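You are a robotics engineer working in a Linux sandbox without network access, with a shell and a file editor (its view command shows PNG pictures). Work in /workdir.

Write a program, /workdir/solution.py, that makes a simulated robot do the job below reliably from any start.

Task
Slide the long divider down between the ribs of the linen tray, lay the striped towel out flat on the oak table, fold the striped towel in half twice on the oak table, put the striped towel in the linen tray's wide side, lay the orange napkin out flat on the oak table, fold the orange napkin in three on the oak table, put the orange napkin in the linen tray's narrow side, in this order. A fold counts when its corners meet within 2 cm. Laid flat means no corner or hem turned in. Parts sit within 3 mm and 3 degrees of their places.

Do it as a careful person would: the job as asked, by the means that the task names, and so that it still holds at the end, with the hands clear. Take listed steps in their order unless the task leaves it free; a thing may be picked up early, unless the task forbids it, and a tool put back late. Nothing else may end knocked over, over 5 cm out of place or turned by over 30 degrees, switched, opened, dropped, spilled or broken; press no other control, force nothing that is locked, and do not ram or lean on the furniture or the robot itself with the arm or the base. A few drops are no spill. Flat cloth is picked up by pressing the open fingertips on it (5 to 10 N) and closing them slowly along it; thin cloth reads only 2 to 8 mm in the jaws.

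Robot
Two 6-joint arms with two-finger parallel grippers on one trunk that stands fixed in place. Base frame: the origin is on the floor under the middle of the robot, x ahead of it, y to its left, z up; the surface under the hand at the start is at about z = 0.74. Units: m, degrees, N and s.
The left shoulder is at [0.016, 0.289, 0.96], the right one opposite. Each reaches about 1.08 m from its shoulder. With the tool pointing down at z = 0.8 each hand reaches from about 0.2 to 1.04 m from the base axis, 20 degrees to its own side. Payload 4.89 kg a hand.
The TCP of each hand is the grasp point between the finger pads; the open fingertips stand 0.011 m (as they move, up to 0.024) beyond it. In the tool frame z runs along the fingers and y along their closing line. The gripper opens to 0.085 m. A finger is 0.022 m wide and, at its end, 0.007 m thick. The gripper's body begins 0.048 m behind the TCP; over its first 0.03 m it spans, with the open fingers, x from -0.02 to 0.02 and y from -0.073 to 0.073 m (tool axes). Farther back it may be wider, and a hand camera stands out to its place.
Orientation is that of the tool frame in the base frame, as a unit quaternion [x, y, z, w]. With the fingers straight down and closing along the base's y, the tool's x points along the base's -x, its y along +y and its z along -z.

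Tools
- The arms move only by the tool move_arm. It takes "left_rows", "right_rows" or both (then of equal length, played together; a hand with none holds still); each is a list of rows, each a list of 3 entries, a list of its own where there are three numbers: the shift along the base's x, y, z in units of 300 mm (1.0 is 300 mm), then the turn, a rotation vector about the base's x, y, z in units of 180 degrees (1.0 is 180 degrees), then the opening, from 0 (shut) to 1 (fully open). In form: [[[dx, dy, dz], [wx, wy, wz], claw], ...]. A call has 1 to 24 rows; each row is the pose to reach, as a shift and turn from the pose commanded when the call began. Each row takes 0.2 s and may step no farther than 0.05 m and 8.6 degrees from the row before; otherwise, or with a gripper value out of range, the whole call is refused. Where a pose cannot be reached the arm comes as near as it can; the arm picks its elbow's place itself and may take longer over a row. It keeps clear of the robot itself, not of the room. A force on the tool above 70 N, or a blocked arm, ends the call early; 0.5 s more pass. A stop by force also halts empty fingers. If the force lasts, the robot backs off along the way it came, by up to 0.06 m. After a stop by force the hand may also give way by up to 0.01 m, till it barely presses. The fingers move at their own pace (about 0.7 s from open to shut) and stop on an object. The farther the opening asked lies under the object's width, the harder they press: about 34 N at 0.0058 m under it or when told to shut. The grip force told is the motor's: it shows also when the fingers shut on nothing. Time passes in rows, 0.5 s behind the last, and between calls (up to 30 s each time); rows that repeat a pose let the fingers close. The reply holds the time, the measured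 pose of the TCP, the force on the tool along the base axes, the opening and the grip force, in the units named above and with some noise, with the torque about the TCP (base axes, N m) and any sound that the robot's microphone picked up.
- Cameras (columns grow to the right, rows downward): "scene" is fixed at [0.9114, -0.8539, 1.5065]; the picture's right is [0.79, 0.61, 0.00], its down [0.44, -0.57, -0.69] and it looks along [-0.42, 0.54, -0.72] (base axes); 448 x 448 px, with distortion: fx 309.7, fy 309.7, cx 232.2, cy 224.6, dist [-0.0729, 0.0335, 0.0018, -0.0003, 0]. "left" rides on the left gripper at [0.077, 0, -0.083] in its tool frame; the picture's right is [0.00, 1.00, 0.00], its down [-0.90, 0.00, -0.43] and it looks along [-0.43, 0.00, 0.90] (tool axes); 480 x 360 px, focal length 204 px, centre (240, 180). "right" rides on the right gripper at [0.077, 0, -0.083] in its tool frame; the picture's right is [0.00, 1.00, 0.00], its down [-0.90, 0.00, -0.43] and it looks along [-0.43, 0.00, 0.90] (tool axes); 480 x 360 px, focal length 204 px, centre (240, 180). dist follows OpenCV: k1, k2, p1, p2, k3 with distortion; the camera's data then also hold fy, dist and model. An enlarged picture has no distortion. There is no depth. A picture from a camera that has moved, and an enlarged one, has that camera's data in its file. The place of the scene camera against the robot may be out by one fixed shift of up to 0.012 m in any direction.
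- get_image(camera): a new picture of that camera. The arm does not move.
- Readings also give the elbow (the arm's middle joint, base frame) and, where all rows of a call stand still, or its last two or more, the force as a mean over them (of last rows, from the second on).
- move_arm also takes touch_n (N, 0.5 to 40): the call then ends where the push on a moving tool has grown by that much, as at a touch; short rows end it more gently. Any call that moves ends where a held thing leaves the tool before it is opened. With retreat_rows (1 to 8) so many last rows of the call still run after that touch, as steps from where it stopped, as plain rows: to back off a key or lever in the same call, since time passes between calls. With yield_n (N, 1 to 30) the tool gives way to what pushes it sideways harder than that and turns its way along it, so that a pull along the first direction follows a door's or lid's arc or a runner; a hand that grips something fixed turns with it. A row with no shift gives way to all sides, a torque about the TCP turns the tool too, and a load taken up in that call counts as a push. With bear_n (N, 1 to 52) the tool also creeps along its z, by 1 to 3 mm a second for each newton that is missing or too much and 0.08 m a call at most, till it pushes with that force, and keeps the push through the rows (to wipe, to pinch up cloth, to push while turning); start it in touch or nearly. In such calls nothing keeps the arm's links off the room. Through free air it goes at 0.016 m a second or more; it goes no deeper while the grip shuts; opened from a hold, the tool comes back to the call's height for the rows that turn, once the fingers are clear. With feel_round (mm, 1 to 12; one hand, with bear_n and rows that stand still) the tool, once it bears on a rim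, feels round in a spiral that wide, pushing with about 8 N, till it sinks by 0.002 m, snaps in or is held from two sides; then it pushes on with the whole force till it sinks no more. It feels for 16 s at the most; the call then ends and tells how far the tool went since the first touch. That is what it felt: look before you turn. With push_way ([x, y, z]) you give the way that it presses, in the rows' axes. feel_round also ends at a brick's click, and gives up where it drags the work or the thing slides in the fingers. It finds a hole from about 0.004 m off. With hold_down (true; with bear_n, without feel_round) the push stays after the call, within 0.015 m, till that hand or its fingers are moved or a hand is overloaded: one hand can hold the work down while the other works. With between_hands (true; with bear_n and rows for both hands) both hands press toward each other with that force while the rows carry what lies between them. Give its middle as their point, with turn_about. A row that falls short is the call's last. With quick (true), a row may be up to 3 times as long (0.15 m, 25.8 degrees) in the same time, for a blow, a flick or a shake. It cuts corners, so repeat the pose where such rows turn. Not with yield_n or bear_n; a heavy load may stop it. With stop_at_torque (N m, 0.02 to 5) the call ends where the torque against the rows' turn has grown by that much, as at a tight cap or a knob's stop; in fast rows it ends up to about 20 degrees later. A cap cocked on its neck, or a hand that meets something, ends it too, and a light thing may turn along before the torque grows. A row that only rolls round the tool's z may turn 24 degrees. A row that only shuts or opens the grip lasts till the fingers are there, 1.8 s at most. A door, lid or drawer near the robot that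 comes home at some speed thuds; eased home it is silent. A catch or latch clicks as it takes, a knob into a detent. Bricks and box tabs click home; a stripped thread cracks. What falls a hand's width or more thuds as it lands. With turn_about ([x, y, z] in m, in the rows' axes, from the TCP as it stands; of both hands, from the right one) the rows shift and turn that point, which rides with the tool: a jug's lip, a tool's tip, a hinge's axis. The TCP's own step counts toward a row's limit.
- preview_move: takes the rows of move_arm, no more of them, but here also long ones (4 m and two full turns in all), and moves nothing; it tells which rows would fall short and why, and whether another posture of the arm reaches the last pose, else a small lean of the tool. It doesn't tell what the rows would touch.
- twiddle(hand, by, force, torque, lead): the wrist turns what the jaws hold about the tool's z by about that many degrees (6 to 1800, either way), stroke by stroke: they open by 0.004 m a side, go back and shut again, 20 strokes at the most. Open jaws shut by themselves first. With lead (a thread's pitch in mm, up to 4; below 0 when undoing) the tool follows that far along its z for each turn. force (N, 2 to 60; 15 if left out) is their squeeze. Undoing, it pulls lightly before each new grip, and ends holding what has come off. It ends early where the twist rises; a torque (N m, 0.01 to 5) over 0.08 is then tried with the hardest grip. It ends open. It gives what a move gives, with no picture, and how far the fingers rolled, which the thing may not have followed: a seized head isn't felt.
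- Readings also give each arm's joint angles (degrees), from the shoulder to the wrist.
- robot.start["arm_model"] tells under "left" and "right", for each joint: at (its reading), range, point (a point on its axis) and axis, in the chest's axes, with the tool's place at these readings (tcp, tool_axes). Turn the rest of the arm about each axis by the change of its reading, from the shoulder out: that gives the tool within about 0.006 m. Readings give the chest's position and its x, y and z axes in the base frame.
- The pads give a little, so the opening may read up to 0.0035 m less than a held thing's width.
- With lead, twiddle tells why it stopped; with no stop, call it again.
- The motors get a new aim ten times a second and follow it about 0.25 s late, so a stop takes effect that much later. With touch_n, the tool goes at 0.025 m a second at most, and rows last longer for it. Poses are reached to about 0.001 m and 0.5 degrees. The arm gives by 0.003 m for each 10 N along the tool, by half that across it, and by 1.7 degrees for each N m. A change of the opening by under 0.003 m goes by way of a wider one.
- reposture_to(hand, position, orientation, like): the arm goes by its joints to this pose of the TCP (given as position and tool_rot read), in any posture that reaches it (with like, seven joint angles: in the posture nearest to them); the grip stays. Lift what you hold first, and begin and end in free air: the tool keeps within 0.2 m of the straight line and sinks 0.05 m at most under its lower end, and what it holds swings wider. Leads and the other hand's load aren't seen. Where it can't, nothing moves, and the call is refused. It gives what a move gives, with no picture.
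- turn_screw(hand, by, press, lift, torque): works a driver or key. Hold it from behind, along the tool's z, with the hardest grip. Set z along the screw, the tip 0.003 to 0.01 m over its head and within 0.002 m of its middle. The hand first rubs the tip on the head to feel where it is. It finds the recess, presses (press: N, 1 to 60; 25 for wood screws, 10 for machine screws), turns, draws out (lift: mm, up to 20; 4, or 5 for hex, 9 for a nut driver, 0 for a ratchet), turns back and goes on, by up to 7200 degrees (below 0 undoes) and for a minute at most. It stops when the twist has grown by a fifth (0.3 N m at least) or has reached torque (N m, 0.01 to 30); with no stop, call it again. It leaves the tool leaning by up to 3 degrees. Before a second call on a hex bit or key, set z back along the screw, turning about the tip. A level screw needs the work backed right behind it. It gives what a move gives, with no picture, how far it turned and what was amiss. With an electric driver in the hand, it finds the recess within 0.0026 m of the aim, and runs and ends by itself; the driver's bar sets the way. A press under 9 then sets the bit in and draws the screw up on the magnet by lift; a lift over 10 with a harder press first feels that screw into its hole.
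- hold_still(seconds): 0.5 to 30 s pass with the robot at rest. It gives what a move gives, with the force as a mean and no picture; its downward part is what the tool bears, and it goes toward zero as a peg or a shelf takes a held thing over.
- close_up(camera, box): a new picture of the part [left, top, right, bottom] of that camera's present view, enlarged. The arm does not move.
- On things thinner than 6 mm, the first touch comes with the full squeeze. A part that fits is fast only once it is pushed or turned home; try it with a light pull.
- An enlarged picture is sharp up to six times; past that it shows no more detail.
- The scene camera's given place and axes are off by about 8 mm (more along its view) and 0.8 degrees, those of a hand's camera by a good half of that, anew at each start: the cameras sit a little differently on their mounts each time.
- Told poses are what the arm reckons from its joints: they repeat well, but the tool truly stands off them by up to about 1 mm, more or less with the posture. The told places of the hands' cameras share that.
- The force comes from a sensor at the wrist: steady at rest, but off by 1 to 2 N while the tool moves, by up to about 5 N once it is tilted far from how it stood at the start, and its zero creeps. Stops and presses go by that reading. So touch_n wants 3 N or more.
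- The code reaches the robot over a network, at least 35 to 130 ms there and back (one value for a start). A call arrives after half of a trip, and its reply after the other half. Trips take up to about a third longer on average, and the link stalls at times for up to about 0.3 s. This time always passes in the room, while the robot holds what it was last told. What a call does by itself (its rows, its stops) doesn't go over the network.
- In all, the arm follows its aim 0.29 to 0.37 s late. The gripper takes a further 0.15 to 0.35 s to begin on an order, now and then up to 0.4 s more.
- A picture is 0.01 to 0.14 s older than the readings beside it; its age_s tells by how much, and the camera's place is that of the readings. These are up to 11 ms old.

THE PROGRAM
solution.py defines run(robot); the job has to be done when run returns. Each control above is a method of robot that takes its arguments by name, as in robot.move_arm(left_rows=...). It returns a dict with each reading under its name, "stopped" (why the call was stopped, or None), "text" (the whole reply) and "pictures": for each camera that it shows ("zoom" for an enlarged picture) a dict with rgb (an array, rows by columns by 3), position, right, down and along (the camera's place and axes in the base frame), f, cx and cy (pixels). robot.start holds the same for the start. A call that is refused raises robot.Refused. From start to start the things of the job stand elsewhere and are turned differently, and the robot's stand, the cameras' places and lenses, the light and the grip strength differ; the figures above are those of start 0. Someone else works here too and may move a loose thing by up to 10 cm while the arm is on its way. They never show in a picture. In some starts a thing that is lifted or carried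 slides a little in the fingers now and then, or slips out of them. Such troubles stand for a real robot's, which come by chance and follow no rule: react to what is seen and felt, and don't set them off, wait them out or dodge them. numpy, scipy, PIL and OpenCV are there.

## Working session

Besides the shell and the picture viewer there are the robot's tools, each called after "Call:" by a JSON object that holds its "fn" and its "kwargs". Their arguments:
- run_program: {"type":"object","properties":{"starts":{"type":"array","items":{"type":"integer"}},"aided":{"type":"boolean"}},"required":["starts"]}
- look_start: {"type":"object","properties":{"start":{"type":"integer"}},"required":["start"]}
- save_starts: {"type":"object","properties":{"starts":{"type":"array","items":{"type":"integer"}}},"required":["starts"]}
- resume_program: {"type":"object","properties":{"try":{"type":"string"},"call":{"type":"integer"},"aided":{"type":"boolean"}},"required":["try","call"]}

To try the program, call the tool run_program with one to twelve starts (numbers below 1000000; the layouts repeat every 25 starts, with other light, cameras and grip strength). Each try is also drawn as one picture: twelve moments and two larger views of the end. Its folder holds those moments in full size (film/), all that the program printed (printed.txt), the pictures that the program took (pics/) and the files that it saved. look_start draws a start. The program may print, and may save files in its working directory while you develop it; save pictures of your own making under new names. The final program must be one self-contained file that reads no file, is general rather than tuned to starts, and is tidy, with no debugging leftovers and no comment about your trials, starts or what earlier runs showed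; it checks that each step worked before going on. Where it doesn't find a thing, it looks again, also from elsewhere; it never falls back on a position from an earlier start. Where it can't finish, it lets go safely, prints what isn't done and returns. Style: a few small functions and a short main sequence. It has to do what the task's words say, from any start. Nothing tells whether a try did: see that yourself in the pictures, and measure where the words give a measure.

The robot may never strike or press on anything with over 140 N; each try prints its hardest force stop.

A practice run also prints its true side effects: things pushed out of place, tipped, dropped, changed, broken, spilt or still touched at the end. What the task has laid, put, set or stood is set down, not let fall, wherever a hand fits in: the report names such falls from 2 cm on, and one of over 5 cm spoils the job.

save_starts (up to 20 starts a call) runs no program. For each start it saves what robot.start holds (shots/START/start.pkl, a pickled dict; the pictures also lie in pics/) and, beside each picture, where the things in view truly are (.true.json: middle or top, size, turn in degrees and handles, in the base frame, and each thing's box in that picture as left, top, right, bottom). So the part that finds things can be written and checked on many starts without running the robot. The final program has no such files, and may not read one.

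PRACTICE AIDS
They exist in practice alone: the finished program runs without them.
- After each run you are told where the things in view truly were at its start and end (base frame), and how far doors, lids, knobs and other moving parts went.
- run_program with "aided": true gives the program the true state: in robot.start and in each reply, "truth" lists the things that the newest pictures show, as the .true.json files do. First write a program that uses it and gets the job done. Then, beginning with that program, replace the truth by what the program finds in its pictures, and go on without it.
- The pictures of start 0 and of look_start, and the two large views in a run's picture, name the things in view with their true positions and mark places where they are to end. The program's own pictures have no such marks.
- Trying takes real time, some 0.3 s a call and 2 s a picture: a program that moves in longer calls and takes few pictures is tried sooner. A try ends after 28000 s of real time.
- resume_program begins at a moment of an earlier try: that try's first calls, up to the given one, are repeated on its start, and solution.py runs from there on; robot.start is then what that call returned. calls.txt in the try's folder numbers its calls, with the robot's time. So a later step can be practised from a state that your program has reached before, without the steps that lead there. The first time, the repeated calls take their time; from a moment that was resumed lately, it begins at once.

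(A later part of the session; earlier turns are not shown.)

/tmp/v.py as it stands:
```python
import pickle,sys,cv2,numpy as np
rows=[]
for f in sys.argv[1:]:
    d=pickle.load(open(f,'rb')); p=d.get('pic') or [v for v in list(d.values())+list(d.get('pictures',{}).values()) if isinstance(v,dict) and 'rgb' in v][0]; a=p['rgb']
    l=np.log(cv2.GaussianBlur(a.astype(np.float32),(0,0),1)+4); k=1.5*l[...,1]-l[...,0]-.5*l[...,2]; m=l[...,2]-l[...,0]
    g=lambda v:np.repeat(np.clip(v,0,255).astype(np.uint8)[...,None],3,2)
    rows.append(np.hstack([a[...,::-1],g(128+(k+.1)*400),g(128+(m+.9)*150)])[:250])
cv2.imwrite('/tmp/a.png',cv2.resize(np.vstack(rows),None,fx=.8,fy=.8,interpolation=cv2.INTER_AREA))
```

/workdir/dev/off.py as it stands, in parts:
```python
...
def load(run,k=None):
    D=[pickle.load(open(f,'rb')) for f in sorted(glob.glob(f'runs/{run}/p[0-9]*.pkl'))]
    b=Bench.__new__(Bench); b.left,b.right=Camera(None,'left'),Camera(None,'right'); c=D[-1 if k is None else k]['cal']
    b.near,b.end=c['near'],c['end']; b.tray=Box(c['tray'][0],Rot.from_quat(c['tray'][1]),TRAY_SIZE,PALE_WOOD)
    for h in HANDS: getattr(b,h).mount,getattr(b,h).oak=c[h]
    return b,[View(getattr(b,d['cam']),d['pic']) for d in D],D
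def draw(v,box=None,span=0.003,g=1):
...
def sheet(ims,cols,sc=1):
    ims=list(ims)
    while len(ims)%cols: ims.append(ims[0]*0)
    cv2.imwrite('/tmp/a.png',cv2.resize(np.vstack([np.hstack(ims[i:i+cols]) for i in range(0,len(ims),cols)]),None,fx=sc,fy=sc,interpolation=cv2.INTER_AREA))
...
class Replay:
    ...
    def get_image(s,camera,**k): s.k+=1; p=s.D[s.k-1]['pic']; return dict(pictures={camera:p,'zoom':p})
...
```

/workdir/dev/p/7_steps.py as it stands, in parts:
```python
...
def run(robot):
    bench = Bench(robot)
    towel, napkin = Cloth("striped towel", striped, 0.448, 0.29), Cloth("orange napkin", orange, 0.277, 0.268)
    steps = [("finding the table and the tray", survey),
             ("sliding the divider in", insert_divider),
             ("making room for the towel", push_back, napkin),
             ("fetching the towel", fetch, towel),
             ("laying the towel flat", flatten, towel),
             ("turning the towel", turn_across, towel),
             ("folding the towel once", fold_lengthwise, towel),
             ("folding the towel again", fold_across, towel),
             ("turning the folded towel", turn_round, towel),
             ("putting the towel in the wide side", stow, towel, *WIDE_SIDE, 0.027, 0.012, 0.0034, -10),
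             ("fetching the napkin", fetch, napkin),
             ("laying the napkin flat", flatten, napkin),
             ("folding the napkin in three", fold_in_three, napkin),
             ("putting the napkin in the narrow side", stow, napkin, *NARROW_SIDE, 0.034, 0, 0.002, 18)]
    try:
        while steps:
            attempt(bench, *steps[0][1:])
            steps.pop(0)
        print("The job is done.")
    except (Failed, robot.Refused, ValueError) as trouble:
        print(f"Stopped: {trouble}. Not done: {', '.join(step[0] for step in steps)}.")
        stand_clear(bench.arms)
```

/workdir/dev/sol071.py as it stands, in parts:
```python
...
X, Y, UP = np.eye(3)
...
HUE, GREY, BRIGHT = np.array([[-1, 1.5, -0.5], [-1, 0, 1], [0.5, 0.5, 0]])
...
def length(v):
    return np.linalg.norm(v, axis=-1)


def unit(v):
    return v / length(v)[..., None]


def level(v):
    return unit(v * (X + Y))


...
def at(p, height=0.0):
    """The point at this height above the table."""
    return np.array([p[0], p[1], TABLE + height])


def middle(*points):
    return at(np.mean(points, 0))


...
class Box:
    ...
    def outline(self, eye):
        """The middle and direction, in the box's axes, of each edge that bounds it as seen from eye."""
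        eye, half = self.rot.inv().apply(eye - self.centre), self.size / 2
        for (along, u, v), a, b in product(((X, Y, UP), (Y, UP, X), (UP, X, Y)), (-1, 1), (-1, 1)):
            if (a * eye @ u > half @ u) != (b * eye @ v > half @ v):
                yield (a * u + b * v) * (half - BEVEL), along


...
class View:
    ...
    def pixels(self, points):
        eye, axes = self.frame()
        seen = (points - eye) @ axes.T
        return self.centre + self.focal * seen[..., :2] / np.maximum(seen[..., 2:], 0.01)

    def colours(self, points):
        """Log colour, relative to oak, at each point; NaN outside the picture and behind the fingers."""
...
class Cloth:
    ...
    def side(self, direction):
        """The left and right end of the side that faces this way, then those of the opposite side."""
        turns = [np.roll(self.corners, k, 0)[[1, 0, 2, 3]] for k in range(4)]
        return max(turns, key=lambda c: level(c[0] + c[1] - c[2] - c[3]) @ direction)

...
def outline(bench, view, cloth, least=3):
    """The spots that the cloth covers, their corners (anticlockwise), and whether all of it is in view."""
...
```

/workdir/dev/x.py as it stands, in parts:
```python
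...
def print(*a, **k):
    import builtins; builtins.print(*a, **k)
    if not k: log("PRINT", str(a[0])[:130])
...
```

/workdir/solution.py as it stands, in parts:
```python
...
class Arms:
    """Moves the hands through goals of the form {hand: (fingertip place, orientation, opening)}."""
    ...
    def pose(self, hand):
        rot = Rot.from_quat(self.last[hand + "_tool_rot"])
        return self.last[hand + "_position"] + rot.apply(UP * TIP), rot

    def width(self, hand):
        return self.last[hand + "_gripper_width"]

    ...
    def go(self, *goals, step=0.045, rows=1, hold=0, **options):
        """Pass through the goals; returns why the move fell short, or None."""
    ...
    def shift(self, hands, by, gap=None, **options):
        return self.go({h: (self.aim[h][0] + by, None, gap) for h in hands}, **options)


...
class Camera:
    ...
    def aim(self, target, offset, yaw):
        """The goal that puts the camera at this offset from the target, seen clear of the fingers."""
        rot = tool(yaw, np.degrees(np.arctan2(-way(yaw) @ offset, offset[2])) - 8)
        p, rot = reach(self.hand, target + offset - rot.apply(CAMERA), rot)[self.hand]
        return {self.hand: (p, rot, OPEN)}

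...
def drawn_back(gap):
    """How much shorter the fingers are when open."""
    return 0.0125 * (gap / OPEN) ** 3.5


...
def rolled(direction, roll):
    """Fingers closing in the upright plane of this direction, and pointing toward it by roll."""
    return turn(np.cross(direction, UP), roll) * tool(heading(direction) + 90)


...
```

```bash
cd /workdir; for d in runs/06[2-589]_start* runs/072_start*; do if grep -q ' hem ' $d/log.txt 2>/dev/null; then echo "${d#runs/}" $(grep -E ' pinch ' $d/log.txt | tail -1 | cut -c12-) $(grep -E ' hem ' $d/log.txt | tail -2| awk '{print $3}') $(grep -E 'DONE fold_in_three' $d/log.txt | tail -1| cut -c25-) $(grep -E 'see [0-9]+ fold_in_three' $d/log.txt | head -1 | awk '{print $6,$8,$10}'); fi; done
```

```text
062_start26 [2.0,2.4] [11,-9] [-2,-3] H[76,95]lat[0,5]in[4,2,1,6] [282,4] [270,266,280,272] [270,266,279,273]
062_start27 [2.0,2.0] [2,5] [2,-2] H[90,96]lat[4,11]in[5,6,0,0] [288,4] [274,264,276,274] [272,264,278,274]
062_start28 [1.9,1.9] [2,0] [-1,-2] H[86,98]lat[10,11]in[7,3,1,0] [286,2] [272,266,280,272] [269,269,279,271]
062_start29 [1.9,1.9] [19,-29] [-17,-23] H[78,105]lat[15,17]in[4,1,0,4] [185,3] [274,264,280,272] [270,266,278,272]
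062_start31 [1.9,1.9] [4,-1] [1,-1] H[91,93]lat[2,7]in[7,4,-1,0] [241,4] [270,268,280,272] [270,266,280,273]
062_start33 [1.9,1.9] [8,0] [-2,-4] H[85,92]lat[4,7]in[-1,-13,2,2] [290,0] [276,274,270,266] [271,269,278,271]
062_start35 [2.0,2.0] [2,3] [3,-3] H[98,80]lat[-3,2]in[4,7,2,2] [336,6] [272,266,278,270] [270,265,280,271]
062_start37 [2.0,2.0] [7,-5] [1,-3] H[84,91]lat[-1,8]in[1,5,0,2] [291,9] [270,266,281,272] [270,265,279,270]
062_start38 [2.1,2.1] [4,3] [1,3] H[86,92]lat[4,7]in[7,6,1,4] [285,-2] [276,268,276,270] [271,268,279,269]
062_start44 [2.0,2.0] [2,2] [-5,-8] H[98,94]lat[-5,3]in[4,4,-1,3] [338,6] [270,262,280,274] [269,262,279,273]
062_start46 [2.0,2.0] [9,-5] [1,-1] H[78,97]lat[5,11]in[5,5,2,2] [287,7] [270,266,280,272] [269,266,279,272]
064_start26 [2.0,2.0] [2,6] [18,-2] H[90,74]lat[-4,3]in[0,8,8,4] [280,4] [270,274,268,260] [271,266,261,271]
064_start27 [2.0,2.0] [9,-19] [-4,-5] H[85,101]lat[-1,2]in[3,2,-2,1] [291,6] [272,266,280,272] [271,267,279,272]
064_start28 [1.9,1.9] [2,4] [1,2] H[86,91]lat[3,9]in[4,5,2,3] [286,4] [276,264,280,270] [271,265,278,270]
064_start29 [1.9,1.9] [2,-10] [-16,-13] H[86,96]lat[13,23]in[0,-6,4,5] [186,1] [274,262,278,274] [270,264,279,272]
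064_start31 [1.9,1.9] [5,-8] [-5,-5] H[83,100]lat[4,10]in[6,5,-2,1] [238,6] [272,264,280,274] [270,265,279,273]
064_start33 [1.9,1.9] [8,1] [-2,-2] H[81,92]lat[3,6]in[1,-11,1,2] [287,3] [274,262,274,270] [271,265,278,271]
064_start35 [2.0,2.0] [-2,2] [8,-4] H[95,90]lat[2,4]in[4,1,1,3] [332,7] [276,268,272,272] [271,266,278,272]
064_start37 [2.0,2.0] [-2,3] [1,-1] H[91,89]lat[5,5]in[4,3,0,1] [288,8] [270,270,282,270] [270,269,280,269]
064_start38 [2.1,2.1] [5,-2] [1,-3] H[82,93]lat[1,7]in[3,5,2,4] [286,5] [272,268,280,270] [270,267,280,271]
064_start4 [2.0,2.0] [2,3] [2,-5] H[97,86]lat[-3,3]in[2,4,-1,3] [187,5] [272,266,278,272] [270,266,279,272]
064_start40 [2.1,2.1] [0,6] [-2,-4] H[99,85]lat[0,4]in[8,7,-3,-1] [240,2] [280,270,274,268] [272,268,279,272]
064_start44 [2.0,2.0] [0,0] [-5,-10] H[108,79]lat[4,45]in[3,10,1,0] [330,10] [269,272,266,254] [270,267,252,268]
065_start26 [2.0,2.0] [5,2] [11,-9] H[99,78]lat[2,3]in[0,6,3,5] [278,4] [260,266,270,262] [269,263,255,271]
065_start28 [1.9,1.9] [1,2] [-3,-3] H[96,90]lat[3,10]in[6,6,2,2] [288,3] [280,272,274,264] [271,266,278,269]
065_start29 [1.9,1.9] [5,0] [1,-5] H[84,84]lat[-1,5]in[0,3,2,6] [188,4] [272,266,278,272] [270,267,279,272]
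065_start31 [1.9,1.9] [1,1] [-5,-6] H[101,94]lat[0,4]in[6,5,-2,-1] [241,6] [272,266,280,268] [271,266,278,270]
065_start33 [4.8,1.9] [1,7] [-3,-4] H[94,97]lat[3,8]in[5,-9,1,2] [287,2] [272,264,280,266] [270,265,280,270]
065_start40 [2.1,2.1] [3,3] [-5,-6] H[101,92]lat[1,5]in[6,7,-2,-1] [240,6] [272,270,280,270] [270,270,279,272]
069_start25 [1.9,1.9] [18,-7] [14,-7] H[79,93]lat[3,10]in[4,6,2,2] [333,11] [270,262,279,274] [270,261,280,271]
069_start30 [1.9,1.9] [12,0] [14,0] H[85,95]lat[7,9]in[6,5,0,1] [339,7] [276,264,277,272] [273,267,276,272]
069_start33 [1.9,1.9] [22,-2] [18,-5] H[77,107]lat[13,38]in[8,-16,2,2] [287,2] [276,268,270,264] [270,265,278,267]
069_start36 [2.3,2.0] [16,-3] [14,-3] H[87,89]lat[1,8]in[2,5,-1,1] [339,6] [272,262,278,276] [270,263,279,272]
069_start39 [2.3,2.1] [18,-2] [14,-7] H[86,86]lat[-3,4]in[3,6,3,1] [240,7] [272,264,278,270] [271,263,279,272]
069_start41 [2.3,2.0] [16,-3] [14,-4] H[86,90]lat[1,2]in[3,5,1,0] [337,4] [270,266,276,278] [270,268,279,273]
069_start42 [2.5,2.5] [20,-2] [16,-1] H[74,88]lat[4,8]in[8,5,0,5] [286,1] [274,268,278,272] [271,266,279,272]
069_start43 [1.9,1.9] [16,0] [12,-4] H[76,89]lat[6,11]in[7,6,1,4] [287,8] [274,266,280,270] [271,264,278,271]
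069_start47 [2.1,2.3] [14,-1] [10,-3] H[85,90]lat[3,8]in[5,9,-1,-1] [337,2] [274,260,280,272] [268,261,279,274]
069_start48 [1.9,1.9] [14,0] [14,1] H[87,82]lat[-3,4]in[3,7,0,1] [336,2] [274,262,278,276] [271,263,277,274]
069_start49 [2.4,1.9] [12,0] [20,0] H[80,88]lat[1,8]in[2,6,1,6] [337,1] [276,264,276,272] [271,262,277,268]
072_start26 [2.0,2.4] [20,4] [26,-2] H[78,88]lat[4,8]in[4,2,4,3] [282,3] [274,268,266,268] [271,267,265,270]
072_start28 [1.9,1.9] [16,-1] [10,-1] H[85,91]lat[3,7]in[3,6,0,0] [286,6] [280,270,276,264] [271,265,279,270]
072_start29 [1.6,1.9] [24,-22] [-18,-22] [187,5] [272,262,278,274] [271,264,279,270]
072_start31 [2.6,1.9] [18,-4] [12,-5] H[82,92]lat[7,7]in[5,6,-1,-1] [240,6] [270,266,279,272] [269,266,279,271]
072_start33 [1.5,1.9] [26,0] [18,-9] H[76,79]lat[1,7]in[7,-15,0,1] [286,8] [268,264,274,260] [271,264,276,272]
072_start34 [2.4,2.0] [23,-6] [12,-5] H[75,90]lat[6,9]in[8,1,2,-1] [237,8] [266,268,281,272] [269,266,279,270]
072_start37 [2.0,2.0] [20,-10] [4,-8] H[73,101]lat[10,12]in[9,2,0,7] [288,8] [272,268,283,272] [270,268,281,272]
072_start38 [2.1,2.1] [20,-4] [8,-5] H[82,96]lat[1,6]in[5,3,1,-2] [286,7] [272,270,280,272] [270,269,280,271]
072_start42 [2.5,1.9] [20,-2] [10,-4] H[77,91]lat[1,6]in[3,5,1,8] [286,5] [272,266,282,272] [271,265,280,271]
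072_start43 [1.9,2.2] [18,-3] [26,-6] H[76,98]lat[7,10]in[8,4,0,3] [285,6] [272,268,268,270] [271,265,280,271]
072_start46 [2.0,2.3] [18,0] [35,-7] H[75,94]lat[8,7]in[8,2,3,6] [275,6] [267,273,274,256] [271,272,273,270]
072_start52 [2.0,2.4] [20,-3] [14,-5] H[82,94]lat[2,7]in[2,2,2,2] [287,6] [272,266,280,272] [270,267,279,272]
```

```bash
cd /workdir; cat dev/off.py dev/v.py dev/ed.py; for s in 26 33 46 37; do grep -E 'see [0-9]+ (fold_in_three|pull_out)' runs/072_start$s/log.txt | tail -3; done; grep -E 'see [0-9]+ (fold_in_three|pull_out)' runs/069_start33/log.txt | tail -3
```

```text
import pickle,glob,time,os,sys
exec(''.join(open(f).read() for f in sorted(glob.glob('dev/p/*.py'))))
np.set_printoptions(precision=1,suppress=True,linewidth=200)
def load(run,k=None):
    D=[pickle.load(open(f,'rb')) for f in sorted(glob.glob(f'runs/{run}/p[0-9]*.pkl'))]
    b=Bench.__new__(Bench); b.left,b.right=Camera(None,'left'),Camera(None,'right'); c=D[-1 if k is None else k]['cal']
    b.near,b.end=c['near'],c['end']; b.tray=Box(c['tray'][0],Rot.from_quat(c['tray'][1]),TRAY_SIZE,PALE_WOOD)
    for h in HANDS: getattr(b,h).mount,getattr(b,h).oak=c[h]
    return b,[View(getattr(b,d['cam']),d['pic']) for d in D],D
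def draw(v,box=None,span=0.003,g=1):
    a=np.ascontiguousarray((255*(v.rgb/255)**g).astype(np.uint8)[...,::-1])
    if box is None: return a
    for c,al in box.outline(v.frame()[0]):
        p=v.pixels(box.point(c+np.outer(np.linspace(-.5,.5,40),al*box.size)))
        for q in p: cv2.circle(a,tuple(np.clip(q*16,-1e5,1e5).astype(int)),8,(255,255,0),-1,cv2.LINE_AA,4)
    for m in edge_marks(v,box,span)[0]:
        cv2.circle(a,tuple(((v.centre+v.focal*m[2,:2]/m[2,2])*16).astype(int)),16,(0,0,255),-1,cv2.LINE_AA,4)
    return a
def sheet(ims,cols,sc=1):
    ims=list(ims)
    while len(ims)%cols: ims.append(ims[0]*0)
    cv2.imwrite('/tmp/a.png',cv2.resize(np.vstack([np.hstack(ims[i:i+cols]) for i in range(0,len(ims),cols)]),None,fx=sc,fy=sc,interpolation=cv2.INTER_AREA))
if os.path.exists('/tmp/a.png'): os.remove('/tmp/a.png')
class Replay:
    def __init__(s,run,k=0): s.D=[pickle.load(open(f,'rb')) for f in sorted(glob.glob(f'runs/{run}/p[0-9]*.pkl'))]; s.k=k; s.robot=s; s.T={x['name']:x for d in s.D[:3] for x in d['truth'] or []}
    def go(s,*a,**k): pass
    shift=go
    def get_image(s,camera,**k): s.k+=1; p=s.D[s.k-1]['pic']; return dict(pictures={camera:p,'zoom':p})
    close_up=get_image
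def replay(run):
    b=Bench.__new__(Bench); b.arms=Replay(run); b.left,b.right=Camera(b.arms,'left'),Camera(b.arms,'right'); return b
# python3 dev/v.py RUN regex [starts] : top-down crops of the logged looks
exec(open('dev/off.py').read())
import re
ims=[]; n=0
for d in sorted(glob.glob(f'runs/{sys.argv[1]}_start*')):
    if len(sys.argv)>3 and d.split('start')[1] not in sys.argv[3].split(','): continue
    L=[l.split() for l in open(d+'/log.txt') if ' see ' in l and re.search(sys.argv[2],l)]
    if not L: continue
    b,V,D=load(d[5:]); row=[]
    for l in L:
        k=int(l[2]); t=[x for x in D[k]['truth'] or [] if x['name'][:2]=={'s':'st','o':'or'}[l[4]]]
        c=b.place(0)[:2]+np.array(eval(l[5]))/1000; R=float(os.environ.get('R',0.17))
        P=grid(c-R,c+R-1e-6,R/140,0.003)[::-1,::-1]
        a=cv2.remap(draw(V[k],g=0.8),V[k].pixels(P).astype(np.float32),None,cv2.INTER_CUBIC)
        for i,p in enumerate(t[0]['own_corners'] if t else []): cv2.circle(a,tuple(((c-p[:2])[::-1]*140/R+140).astype(int)),2,[(0,0,255),(0,255,255),(255,255,0),(255,0,0)][i],-1)
        cv2.putText(a,f"{d.split('start')[1]} {k} {l[3][:12]}",(3,14),0,.5,(255,255,255),1); row.append(a)
    ims.append(row); n=max(n,len(row))
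if os.environ.get('C'): sheet(sum(ims,[]),int(os.environ['C']))
else: sheet([a for r in ims for a in r+[r[0]*0]*(n-len(r))],n)
import glob
def sub(a,b,files='dev/p/*.py'):
    hits=[f for f in glob.glob(files) if a in open(f).read()]
    assert len(hits)==1 and open(hits[0]).read().count(a)==1,(a,hits)
    s=open(hits[0]).read(); open(hits[0],'w').write(s.replace(a,b))
def redef(name,new,files='dev/p/*.py'):
    import re
    for f in glob.glob(files):
        s=open(f).read(); m=re.search(r'^( *)def %s\(.*?\n(?=\n*(?:\1[^ \n]|[^ \n]|\Z))'%name,s,re.S|re.M)
        if m: open(f,'w').write(s[:m.start()]+new.strip('\n')+'\n'+s[m.end():]); return
    raise KeyError(name)
 130 see 33 pull_out o [282,3] sides [276,268,264,270] own [271,267,265,270] open 1.0 top 9 err [1,3,2,5]
 132 see 34 fold_in_three o [282,3] sides [274,268,266,268] own [271,267,265,270] open 1.0 top 9 err [1,3,2,3]
 160 see 46 fold_in_three o [331,-8] sides [275,82,290,99] own [80,269,89,273] open 0.36 top 20 err [5,7,7,6]
 126 see 33 pull_out o [283,4] sides [272,262,264,268] own [271,264,276,272] open 1.0 top 4 err [3,3,13,5]
 128 see 34 fold_in_three o [286,8] sides [268,264,274,260] own [271,264,276,272] open 1.0 top 4 err [5,3,11,2]
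 157 see 46 fold_in_three o [333,-4] sides [278,82,275,66] own [78,268,81,274] open 0.36 top 20 err [6,4,22,2]
 131 see 33 pull_out o [275,7] sides [271,272,274,256] own [271,272,273,270] open 1.0 top 4 err [3,1,17,3]
 132 see 34 fold_in_three o [275,6] sides [267,273,274,256] own [271,272,273,270] open 1.0 top 4 err [3,1,17,6]
 160 see 46 fold_in_three o [325,-11] sides [278,84,292,100] own [76,275,96,273] open 0.38 top 20 err [7,6,9,5]
 122 see 33 pull_out o [288,8] sides [270,268,283,272] own [270,268,281,272] open 1.0 top 4 err [3,2,3,4]
 124 see 34 fold_in_three o [288,8] sides [272,268,283,272] own [270,268,281,272] open 1.0 top 4 err [2,2,3,4]
 151 see 46 fold_in_three o [330,-17] sides [274,85,292,102] own [74,271,102,272] open 0.38 top 17 err [4,6,5,5]
 550 see 100 pull_out o [286,3] sides [278,266,270,264] own [270,265,278,267] open 1.0 top 5 err [3,3,2,1]
 552 see 101 fold_in_three o [287,2] sides [276,268,270,264] own [270,265,278,267] open 1.0 top 5 err [3,3,3,2]
 580 see 106 fold_in_three o [336,-12] sides [276,80,256,109] own [79,250,114,273] open 0.37 top 31 err [3,2,7,3]
```

```bash
cd /workdir; C=6 python3 dev/v.py 072 'fold_in_three' 26,33,46,37,28,29
```

```text
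(no output)
```

View /tmp/a.png

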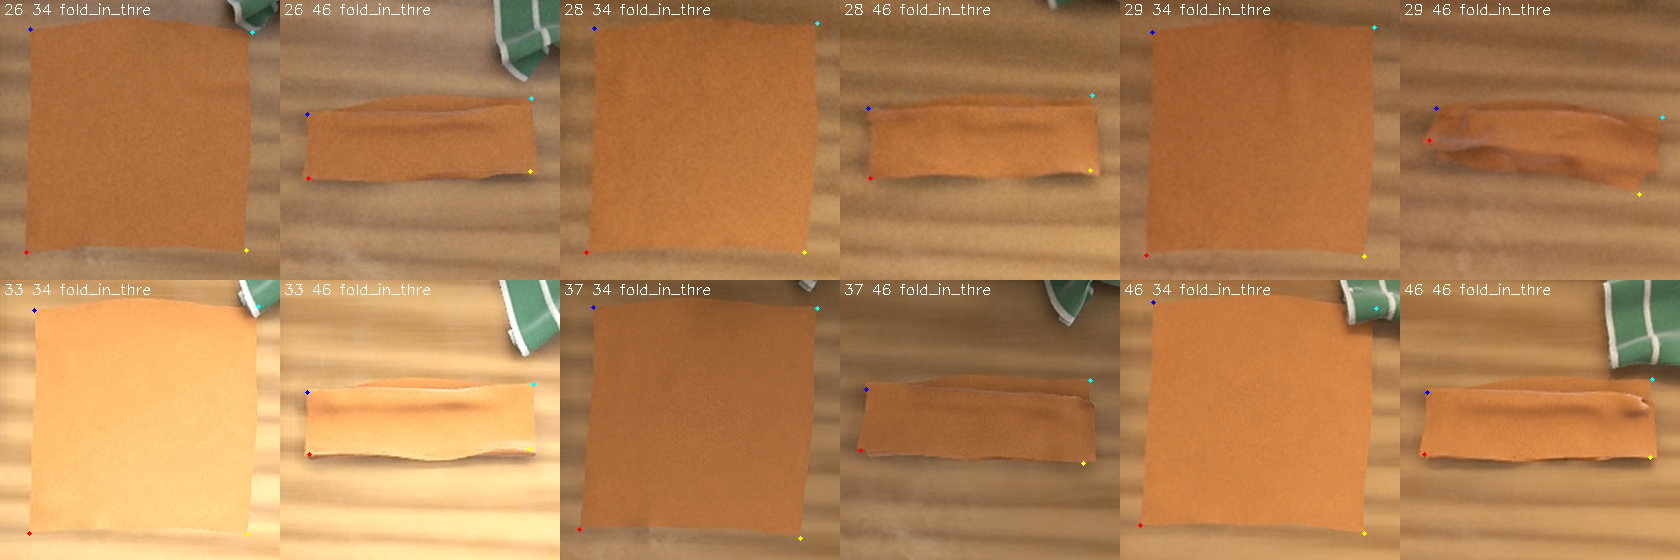

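```bash
cd /workdir; cat > dev/w.py <<'E'
# python3 dev/w.py WHO cols run_start... : pictures taken inside function WHO
exec(open('dev/off.py').read())
ims=[]
for r in sys.argv[3:]:
    r=r.replace('_','_start'); b,V,D=load(r)
    K=[k for k,d in enumerate(D) if all(w in d['who'] for w in sys.argv[1].split(','))]
    for k in K[-int(os.environ.get('N',99)):]:
        a=draw(V[k],g=0.8); x0,y0,x1,y1=eval(os.environ.get('B','80,60,400,300')); a=np.ascontiguousarray(a[y0:y1,x0:x1])
        cv2.putText(a,f"{r.replace('start','')} {k} {D[k]['cam'][0]}",(3,14),0,.5,(255,255,255),1); ims.append(a)
sheet(ims,int(sys.argv[2]),float(os.environ.get('SC',1)))
E
python3 dev/w.py corner_near 6 062_29 064_29 065_29 072_29 069_33 064_27 072_37 072_28 069_48 069_42 072_34 069_43; ls runs | cut -c1-3 | uniq | tail -15; diff <(sed -n '/debug hook/,$p' runs/063_start2*/solution.py | tail -40) <(tail -40 dev/x0.py) | grep '^<' | tail -20
```

```text
058
059
060
061
062
063
064
065
066
067
068
069
070
071
072sed: can't read runs/063_start2*/solution.py: No such file or directory
```

View /tmp/a.png

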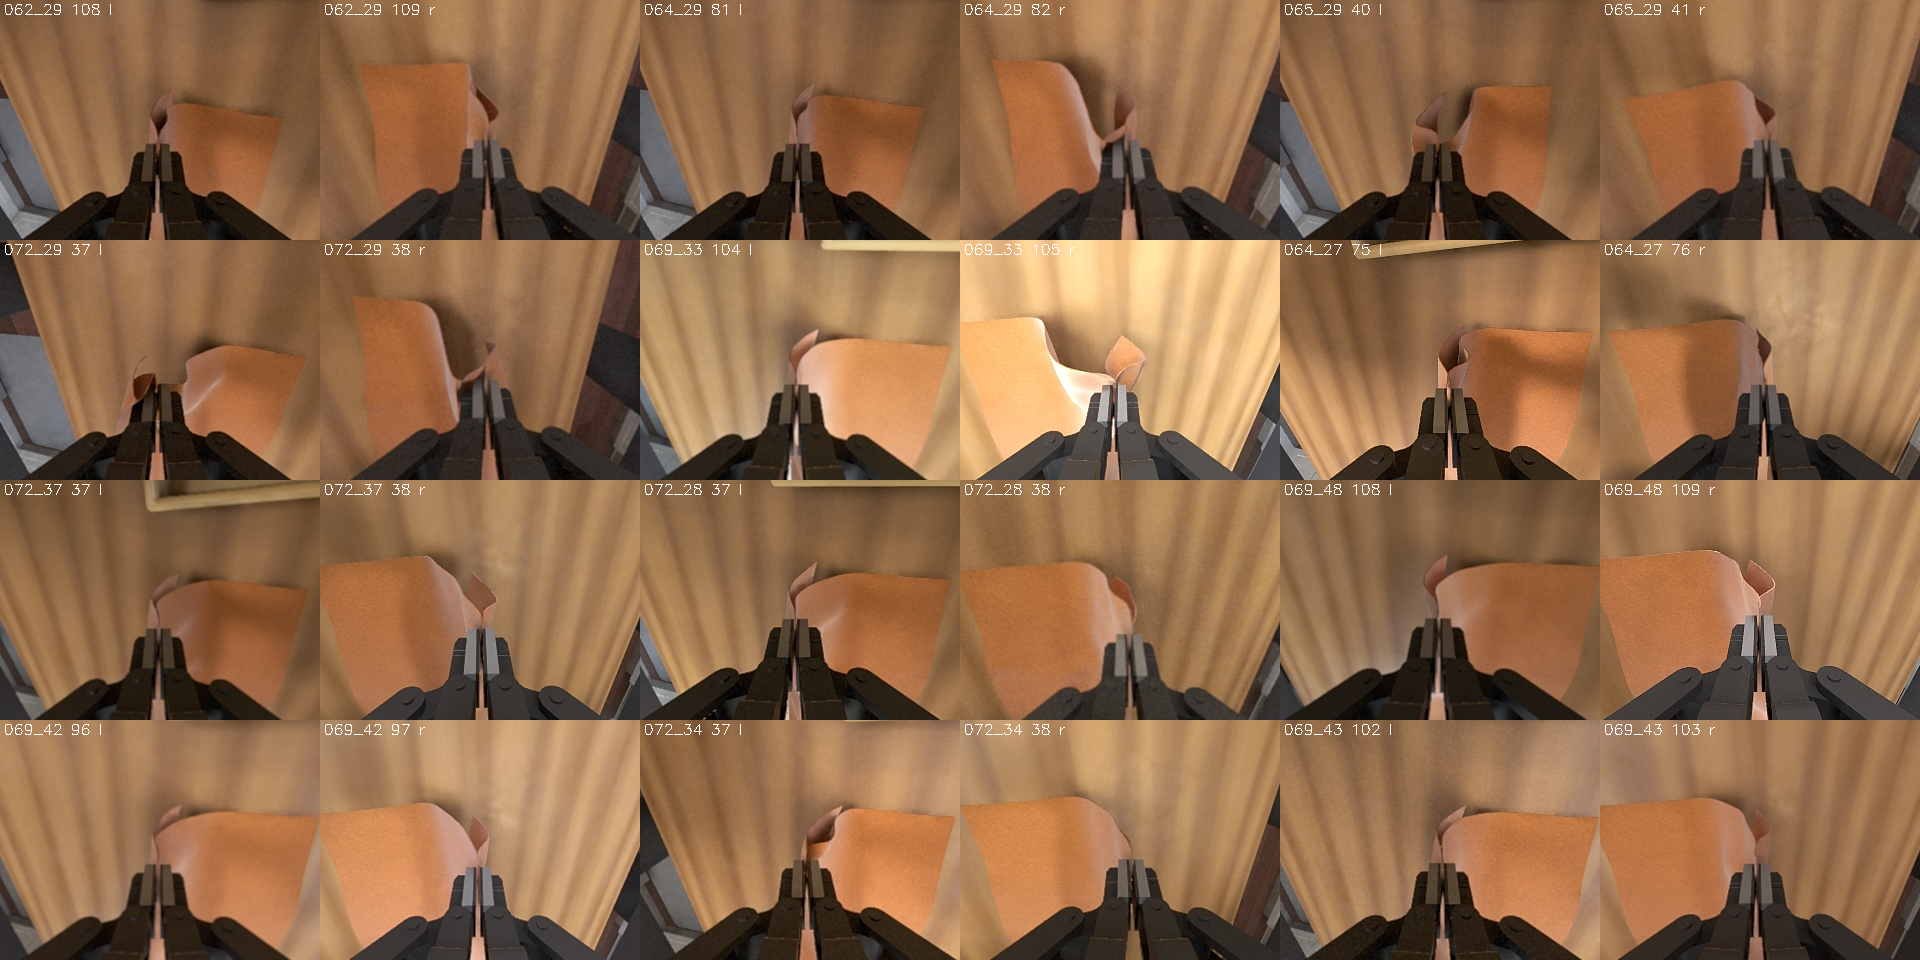

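```bash
cd /workdir; cat > dev/n1.py <<'E'
exec(open('dev/off.py').read())
import re
nap=Cloth("orange napkin", orange, 0.277, 0.268); ims=[]; R=[]
for d in sorted(glob.glob('runs/06[2459]_start*')+glob.glob('runs/072_start*')):
    log=open(d+'/log.txt').read()
    if ' hem ' not in log: continue
    b,V,D=load(d[5:]); K=[k for k,x in enumerate(D) if 'corner_near' in x['who']][-2:]
    out=[]
    for k in K:
        v=V[k]; spots=outline(b,v,nap)[0]
        eye,axes=v.place,v.axes
        tx=-0.9*axes[1]-0.43*axes[2]; tz=-0.43*axes[1]+0.9*axes[2]; tip=eye-0.077*unit(tx)+0.107*unit(tz)
        o=np.array([x for x in D[k]['truth'] if x['name'][0:2]=='or'][0]['own_corners']); c=at(o[3 if D[k]['cam']=='left' else 2])
        P=np.linspace(at(tip),c,21)[:12]
        dist=length(P[:,None]-spots[None]).min(1)
        out.append(int(dist.max()*1000))
        a=draw(v,g=0.8); m=np.zeros(a.shape[:2],np.uint8)
        for q in v.pixels(spots+UP*.003): cv2.circle(m,tuple(q.astype(int)),2,1,-1)
        cv2.drawContours(a,cv2.findContours(m,cv2.RETR_EXTERNAL,cv2.CHAIN_APPROX_NONE)[0],-1,(0,255,0),1)
        for q in v.pixels(P): cv2.circle(a,tuple(q.astype(int)),1,(255,0,0),-1)
        a=np.ascontiguousarray(a[80:280,100:380]); cv2.putText(a,f"{d[5:].replace('start','')} {out[-1]}",(3,14),0,.5,(255,255,255),1)
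        if out[-1]>1: ims.append(a)
    m=re.search(r'DONE fold_in_three (.*)',log); print(d[5:],out,m and m.group(1))
sheet(ims[:24],6)
E
python3 dev/n1.py
```

```text
062_start26 [1, 1] H[76,95]lat[0,5]in[4,2,1,6]
062_start27 [1, 1] H[90,96]lat[4,11]in[5,6,0,0]
062_start28 [1, 1] H[86,98]lat[10,11]in[7,3,1,0]
062_start29 [1, 1] H[78,105]lat[15,17]in[4,1,0,4]
062_start31 [0, 1] H[91,93]lat[2,7]in[7,4,-1,0]
062_start33 [1, 7] H[85,92]lat[4,7]in[-1,-13,2,2]
062_start35 [1, 1] H[98,80]lat[-3,2]in[4,7,2,2]
062_start37 [1, 1] H[84,91]lat[-1,8]in[1,5,0,2]
062_start38 [1, 1] H[86,92]lat[4,7]in[7,6,1,4]
062_start44 [1, 1] H[98,94]lat[-5,3]in[4,4,-1,3]
062_start46 [1, 1] H[78,97]lat[5,11]in[5,5,2,2]
064_start26 [1, 1] H[90,74]lat[-4,3]in[0,8,8,4]
064_start27 [1, 1] H[85,101]lat[-1,2]in[3,2,-2,1]
064_start28 [1, 1] H[86,91]lat[3,9]in[4,5,2,3]
064_start29 [1, 25] H[86,96]lat[13,23]in[0,-6,4,5]
064_start31 [1, 0] H[83,100]lat[4,10]in[6,5,-2,1]
064_start33 [1, 13] H[81,92]lat[3,6]in[1,-11,1,2]
064_start35 [1, 1] H[95,90]lat[2,4]in[4,1,1,3]
064_start37 [1, 1] H[91,89]lat[5,5]in[4,3,0,1]
064_start38 [1, 1] H[82,93]lat[1,7]in[3,5,2,4]
064_start4 [1, 1] H[97,86]lat[-3,3]in[2,4,-1,3]
064_start40 [1, 1] H[99,85]lat[0,4]in[8,7,-3,-1]
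064_start44 [1, 1] H[108,79]lat[4,45]in[3,10,1,0]
065_start26 [1, 1] H[99,78]lat[2,3]in[0,6,3,5]
065_start28 [1, 1] H[96,90]lat[3,10]in[6,6,2,2]
065_start29 [8, 1] H[84,84]lat[-1,5]in[0,3,2,6]
065_start31 [1, 1] H[101,94]lat[0,4]in[6,5,-2,-1]
065_start33 [1, 14] H[94,97]lat[3,8]in[5,-9,1,2]
065_start40 [1, 1] H[101,92]lat[1,5]in[6,7,-2,-1]
069_start25 [1, 1] H[79,93]lat[3,10]in[4,6,2,2]
069_start30 [1, 0] H[85,95]lat[7,9]in[6,5,0,1]
069_start33 [1, 5] H[77,107]lat[13,38]in[8,-16,2,2]
069_start36 [1, 16] H[87,89]lat[1,8]in[2,5,-1,1]
069_start39 [1, 1] H[86,86]lat[-3,4]in[3,6,3,1]
069_start41 [1, 1] H[86,90]lat[1,2]in[3,5,1,0]
069_start42 [1, 2] H[74,88]lat[4,8]in[8,5,0,5]
069_start43 [1, 1] H[76,89]lat[6,11]in[7,6,1,4]
069_start47 [1, 1] H[85,90]lat[3,8]in[5,9,-1,-1]
069_start48 [1, 1] H[87,82]lat[-3,4]in[3,7,0,1]
069_start49 [1, 1] H[80,88]lat[1,8]in[2,6,1,6]
072_start26 [1, 1] H[78,88]lat[4,8]in[4,2,4,3]
072_start28 [1, 9] H[85,91]lat[3,7]in[3,6,0,0]
072_start29 [16, 14] None
072_start31 [1, 1] H[82,92]lat[7,7]in[5,6,-1,-1]
072_start33 [1, 27] H[76,79]lat[1,7]in[7,-15,0,1]
072_start34 [1, 1] H[75,90]lat[6,9]in[8,1,2,-1]
072_start37 [1, 4] H[73,101]lat[10,12]in[9,2,0,7]
072_start38 [1, 0] H[82,96]lat[1,6]in[5,3,1,-2]
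072_start42 [1, 1] H[77,91]lat[1,6]in[3,5,1,8]
072_start43 [1, 1] H[76,98]lat[7,10]in[8,4,0,3]
072_start46 [1, 1] H[75,94]lat[8,7]in[8,2,3,6]
072_start52 [1, 3] H[82,94]lat[2,7]in[2,2,2,2]
```

View /tmp/a.png

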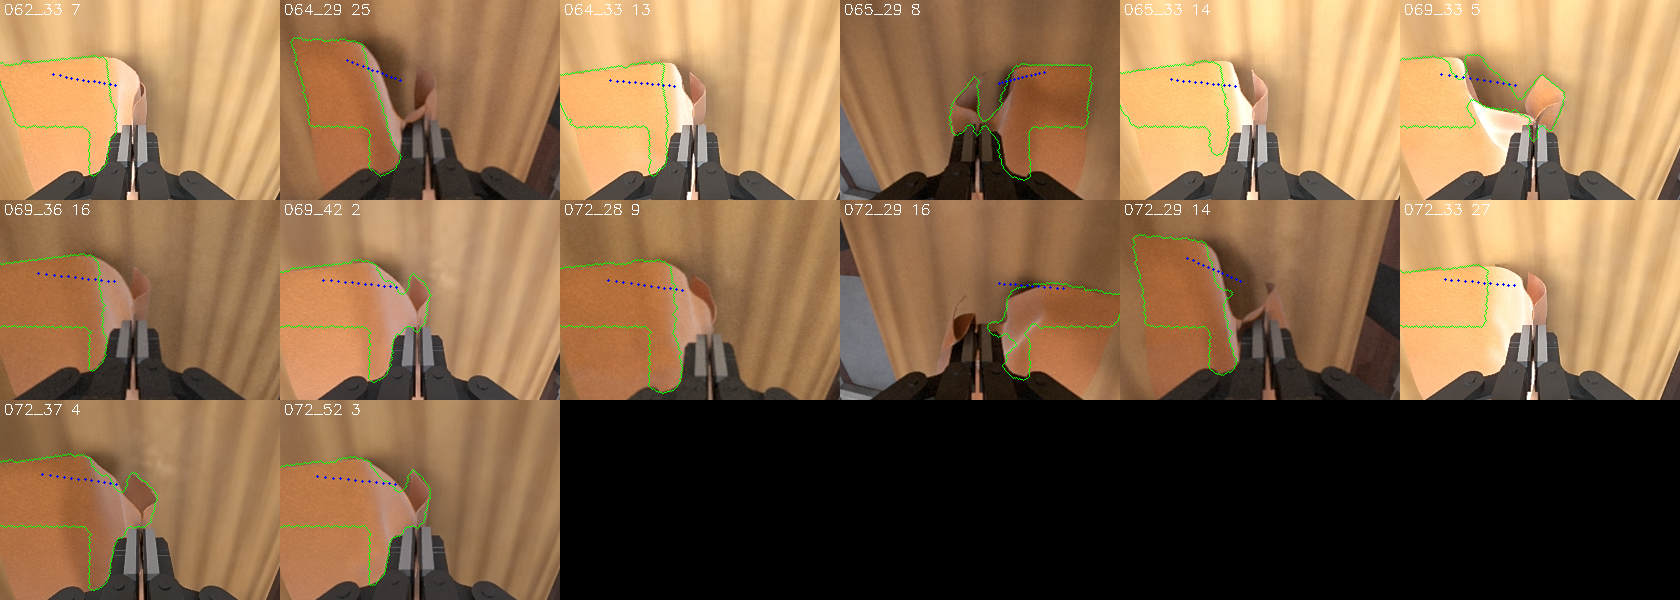

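```bash
cd /workdir; cat > dev/n1.py <<'E'
exec(open('dev/off.py').read())
import re
nap=Cloth("orange napkin", orange, 0.277, 0.268); ims=[]; R=[]
for d in sorted(glob.glob('runs/06[2459]_start*')+glob.glob('runs/072_start*')):
    log=open(d+'/log.txt').read()
    if ' hem ' not in log: continue
    b,V,D=load(d[5:]); K=[k for k,x in enumerate(D) if 'corner_near' in x['who']][-2:]
    out=[]
    for k in K:
        v=V[k]
        eye,axes=v.place,v.axes
        tx=-0.9*axes[1]-0.43*axes[2]; tz=-0.43*axes[1]+0.9*axes[2]; tip=eye-0.077*unit(tx)+0.107*unit(tz)
        o=np.array([x for x in D[k]['truth'] if x['name'][0:2]=='or'][0]['own_corners']); c=at(o[3 if D[k]['cam']=='left' else 2]); c=c+level(middle(*o[2:])-c)*0.02
        P=np.linspace(at(tip),c,30)[:20]
        s=v.colours(P)@BRIGHT; s=np.convolve(s,np.ones(3)/3,'valid')
        out.append(round(float(np.nanmin(s)-np.nanmedian(s[-5:])),2))
    m=re.search(r'DONE fold_in_three (.*)',log); hem=[eval(x) for x in re.findall(r' hem (\S+)',log)[-2:]]
    if min(out)<-0.25: print(d[5:],out,m and m.group(1))
    if m:
        H,lat,inn=[eval(x) for x in re.findall(r'\[.*?\]',m.group(1))]
        l=re.search(r'see (\d+) fold_in_three o (\S+) sides (\S+) own (\S+)',log); k=int(l.group(1)); own=eval(l.group(4))
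        nap.spots,nap.corners,_=outline(b,V[k],nap,8); r,lf,fr,fl=nap.side(-X)
        o=np.array([x for x in D[k]['truth'] if x['name'][0:2]=='or'][0]['own_corners'])
        R.append([int(d[5:8]),int(d.split('start')[1]),*H,*lat,hem[0][0],hem[1][0],hem[0][1],hem[1][1],1000*(fl-lf)[0],1000*(fr-r)[0],1000*(lf-o[0])[0],1000*(r-o[1])[0],1000*(lf-fl)[1],1000*(r-fr)[1],*inn,*eval(re.findall(r'pinch (\S+)',log)[-1])])
R=np.array(R); np.save('/tmp/R.npy',R)
R=R[R[:,5]<20]
A=(R[:,:1]==np.unique(R[:,0])).astype(float)
for y,sets in ((2,[[],[6],[6,7],[6,7,10],[6,7,12],[6,7,8],[6,7,14],[6,7,20]]),(3,[[],[7],[6,7],[6,7,11],[6,7,13],[6,7,8],[6,7,15]]),(4,[[],[6,7],[6,7,8],[6,7,14]])):
    for s in sets:
        M=np.c_[A,R[:,s]]; c=np.linalg.lstsq(M,R[:,y],rcond=None)[0]; print(y,s,np.round(c[A.shape[1]:],2).tolist(),'sd %.1f'%(R[:,y]-M@c).std())
E
python3 dev/n1.py
```

```text
062_start27 [-0.41, -0.4] H[90,96]lat[4,11]in[5,6,0,0]
062_start37 [-0.26, -0.18] H[84,91]lat[-1,8]in[1,5,0,2]
062_start44 [-0.46, -0.47] H[98,94]lat[-5,3]in[4,4,-1,3]
064_start27 [-0.43, -0.37] H[85,101]lat[-1,2]in[3,2,-2,1]
064_start29 [-0.13, -0.75] H[86,96]lat[13,23]in[0,-6,4,5]
064_start37 [-0.3, -0.19] H[91,89]lat[5,5]in[4,3,0,1]
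064_start4 [-0.27, -0.29] H[97,86]lat[-3,3]in[2,4,-1,3]
065_start29 [-1.06, -0.11] H[84,84]lat[-1,5]in[0,3,2,6]
069_start33 [-0.01, -0.86] H[77,107]lat[13,38]in[8,-16,2,2]
069_start41 [-0.32, -0.35] H[86,90]lat[1,2]in[3,5,1,0]
072_start29 [-0.89, -0.78] None
072_start34 [-0.69, -0.12] H[75,90]lat[6,9]in[8,1,2,-1]
2 [] [] sd 5.6
2 [6] [-1.05] sd 4.3
2 [6, 7] [-1.12, -0.13] sd 4.2
2 [6, 7, 10] [-1.13, -0.13, -0.28] sd 4.2
2 [6, 7, 12] [-1.1, -0.13, -0.16] sd 4.2
2 [6, 7, 8] [-0.99, -0.17, 0.12] sd 4.2
2 [6, 7, 14] [-1.1, -0.14, -0.17] sd 4.1
2 [6, 7, 20] [-1.14, -0.14, -1.27] sd 4.2
3 [] [] sd 5.8
3 [7] [-0.49] sd 4.9
3 [6, 7] [0.02, -0.49] sd 4.9
3 [6, 7, 11] [0.14, -0.31, 0.2] sd 4.8
3 [6, 7, 13] [0.06, -0.47, -0.74] sd 4.8
3 [6, 7, 8] [-0.76, -0.26, -0.73] sd 4.1
3 [6, 7, 15] [-0.02, -0.43, 0.29] sd 4.7
4 [] [] sd 3.6
4 [6, 7] [0.15, -0.1] sd 3.5
4 [6, 7, 8] [-0.17, -0.0, -0.3] sd 3.3
4 [6, 7, 14] [0.14, -0.09, 0.11] sd 3.4
```

```bash
cd /workdir; cat dev/p/*.py > solution.py; cat >> solution.py <<'E'

def run(robot):
    arms = Arms(robot); rot = rolled(-Y, 52); gap = 0.074
    p, r = arms.pose("left"); arms.aim["left"] = (p, r, gap)
    edge = at(p - rot.apply([0, -gap / 2, drawn_back(gap)]) - Y * 0.022)
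    def lower_finger(out, height, gap=0.074):
        return {"left": (at(edge + Y * out, height) + rot.apply([0, -gap / 2, drawn_back(gap)]), rot, gap)}
    def show(tag, s):
        p, r = arms.pose("left"); g = arms.width("left")
        print(tag, s, np.round(1000 * (p - r.apply([0, -g / 2, drawn_back(g)]) - edge), 1), round(g, 4), arms.last["left_contact_force"], arms.last["left_moment"], arms.last["left_joint angles"])
    print(edge); show("start", None)
    robot.get_image(camera="left"); robot.get_image(camera="scene")
    show("feel", arms.go(lower_finger(0.004, -0.028), step=0.0015, touch_n=5))
    robot.get_image(camera="left")
    show("back", arms.shift(["left"], Y * 0.002))
    for k in range(8):
        show("up", arms.shift(["left"], UP * 0.004, touch_n=10))
    robot.get_image(camera="left")
E
```

```text
(no output)
```

Call:
{"fn": "resume_program", "kwargs": {"try": "071_start52", "call": 187, "aided": true}}

```text
start 52: the program ran to its end; ended at 320 s after 14 calls; force stops 0; side effects: ln towel is still touched; picture: runs/073_start52/film.png
truly, at the start (base frame, m): linen tray middle [0.662, 0.382, 0.762], turned -88.0 degrees; long divider middle [0.684, 0.641, 0.777], turned 2.0 degrees; striped towel middle [0.83, -0.22, 0.745], its own corners [[0.747, -0.079, 0.741], [0.749, -0.364, 0.741], [0.952, -0.356, 0.741], [0.918, -0.072, 0.741]], 48% lying open; oak table top [0.63, 0.22, 0.74], turned -90.0 degrees; linen tray's wide side top [0.66, 0.453, 0.745], turned -88.0 degrees; orange napkin middle [0.849, 0.046, 0.744], its own corners [[0.712, 0.045, 0.741], [0.965, -0.018, 0.741], [0.994, 0.108, 0.741], [0.734, 0.134, 0.741]], 52% lying open; linen tray's narrow side top [0.665, 0.281, 0.745],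 turned -88.0 degrees; divider stand middle [0.684, 0.641, 0.755], turned 2.0 degrees
truly, at the end (base frame, m): linen tray middle [0.661, 0.382, 0.762], turned -88.0 degrees; long divider middle [0.663, 0.351, 0.77], turned 2.0 degrees; striped towel middle [0.337, 0.616, 0.743], its own corners [[0.269, 0.847, 0.746], [0.268, 0.84, 0.747], [0.277, 0.392, 0.741], [0.275, 0.398, 0.741]], 53% lying open; oak table top [0.63, 0.22, 0.74], turned -90.0 degrees; linen tray's wide side top [0.659, 0.452, 0.745], turned -88.0 degrees; orange napkin middle [0.878, 0.038, 0.744], its own corners [[0.742, 0.023, 0.741], [0.999, -0.014, 0.741], [1.014, 0.117, 0.741], [0.755, 0.113, 0.741]], 51% lying open; linen tray's narrow side top [0.665, 0.281, 0.745], turned -88.0 degrees; teal t-shirt middle [0.439, -0.559, 0.773], its own corners (two of the hem, then the upper outer ends) [[0.484, -0.553, 0.743], [0.443, -0.547, 0.741], [0.392, -0.487, 0.741], [0.458, -0.661, 0.741]], the middle of its top edge [0.385, -0.573, 0.747], 21% lying open; folded yellow t-shirt middle [0.715, -0.555, 0.771], turned -89.0 degrees; folded yellow t-shirt middle [0.725, -0.551, 0.75], turned -91.0 degrees; divider stand middle [0.684, 0.641, 0.755], turned 2.0 degrees
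[0.32848536 0.817852   0.74      ]
start None [ -0.1  21.5 -29.5] 0.0734 [-0.4, -0.1, 1.0] [0.13, -0.06, 0.02] [-77.8, 46.2, 0.0, 89.1, 83.6, 80.1, -82.3]
feel stopped in row 13 (left hand): the force on the tool changed by as much as was asked; the commanded pose now lies on the row's line, as far along as the tool got [  0.4  10.3 -28.7] 0.0745 [-0.2, 1.7, -1.1] [0.06, -0.07, -0.01] [-77.5, 44.6, 0.0, 91.9, 85.5, 80.0, -82.2]
back None [  0.4  10.7 -28.5] 0.0734 [0.0, -0.2, -0.8] [-0.06, -0.04, -0.02] [-77.5, 44.8, 0.0, 91.5, 85.1, 80.0, -82.1]
up None [  0.4  10.9 -24.6] 0.0734 [0.3, -0.1, -0.2] [0.0, -0.02, -0.05] [-77.5, 44.4, 0.0, 91.5, 84.8, 80.0, -82.1]
up None [  0.3  10.9 -20.3] 0.0734 [-0.6, -0.1, -0.5] [-0.02, -0.09, 0.04] [-77.5, 44.0, 0.0, 91.4, 84.3, 80.0, -82.1]
up None [  0.3  10.7 -16.2] 0.0734 [-0.6, -0.4, -1.4] [-0.11, -0.09, 0.05] [-77.5, 43.7, 0.0, 91.4, 83.9, 80.0, -82.1]
up None [  0.4  10.8 -12.2] 0.0734 [-0.4, -0.5, -0.4] [0.01, -0.08, 0.04] [-77.5, 43.3, 0.0, 91.3, 83.5, 80.0, -82.1]
up None [-0.  10.5 -8.1] 0.0734 [-0.5, -1.0, -0.6] [0.02, -0.09, 0.03] [-77.5, 42.9, 0.0, 91.3, 83.0, 80.0, -82.2]
up None [ 0.3 10.7 -4.1] 0.0734 [0.4, -0.2, -0.5] [-0.02, -0.01, -0.07] [-77.5, 42.5, 0.0, 91.3, 82.6, 80.0, -82.2]
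up None [ 0.4 10.7 -0.3] 0.0734 [-0.3, -0.2, -0.2] [0.0, -0.07, 0.02] [-77.5, 42.1, 0.0, 91.2, 82.2, 80.0, -82.2]
up None [ 0.3 10.9  3.8] 0.0734 [-0.1, 0.0, -0.3] [-0.02, -0.06, 0.0] [-77.5, 41.8, 0.0, 91.1, 81.7, 80.0, -82.2]
```

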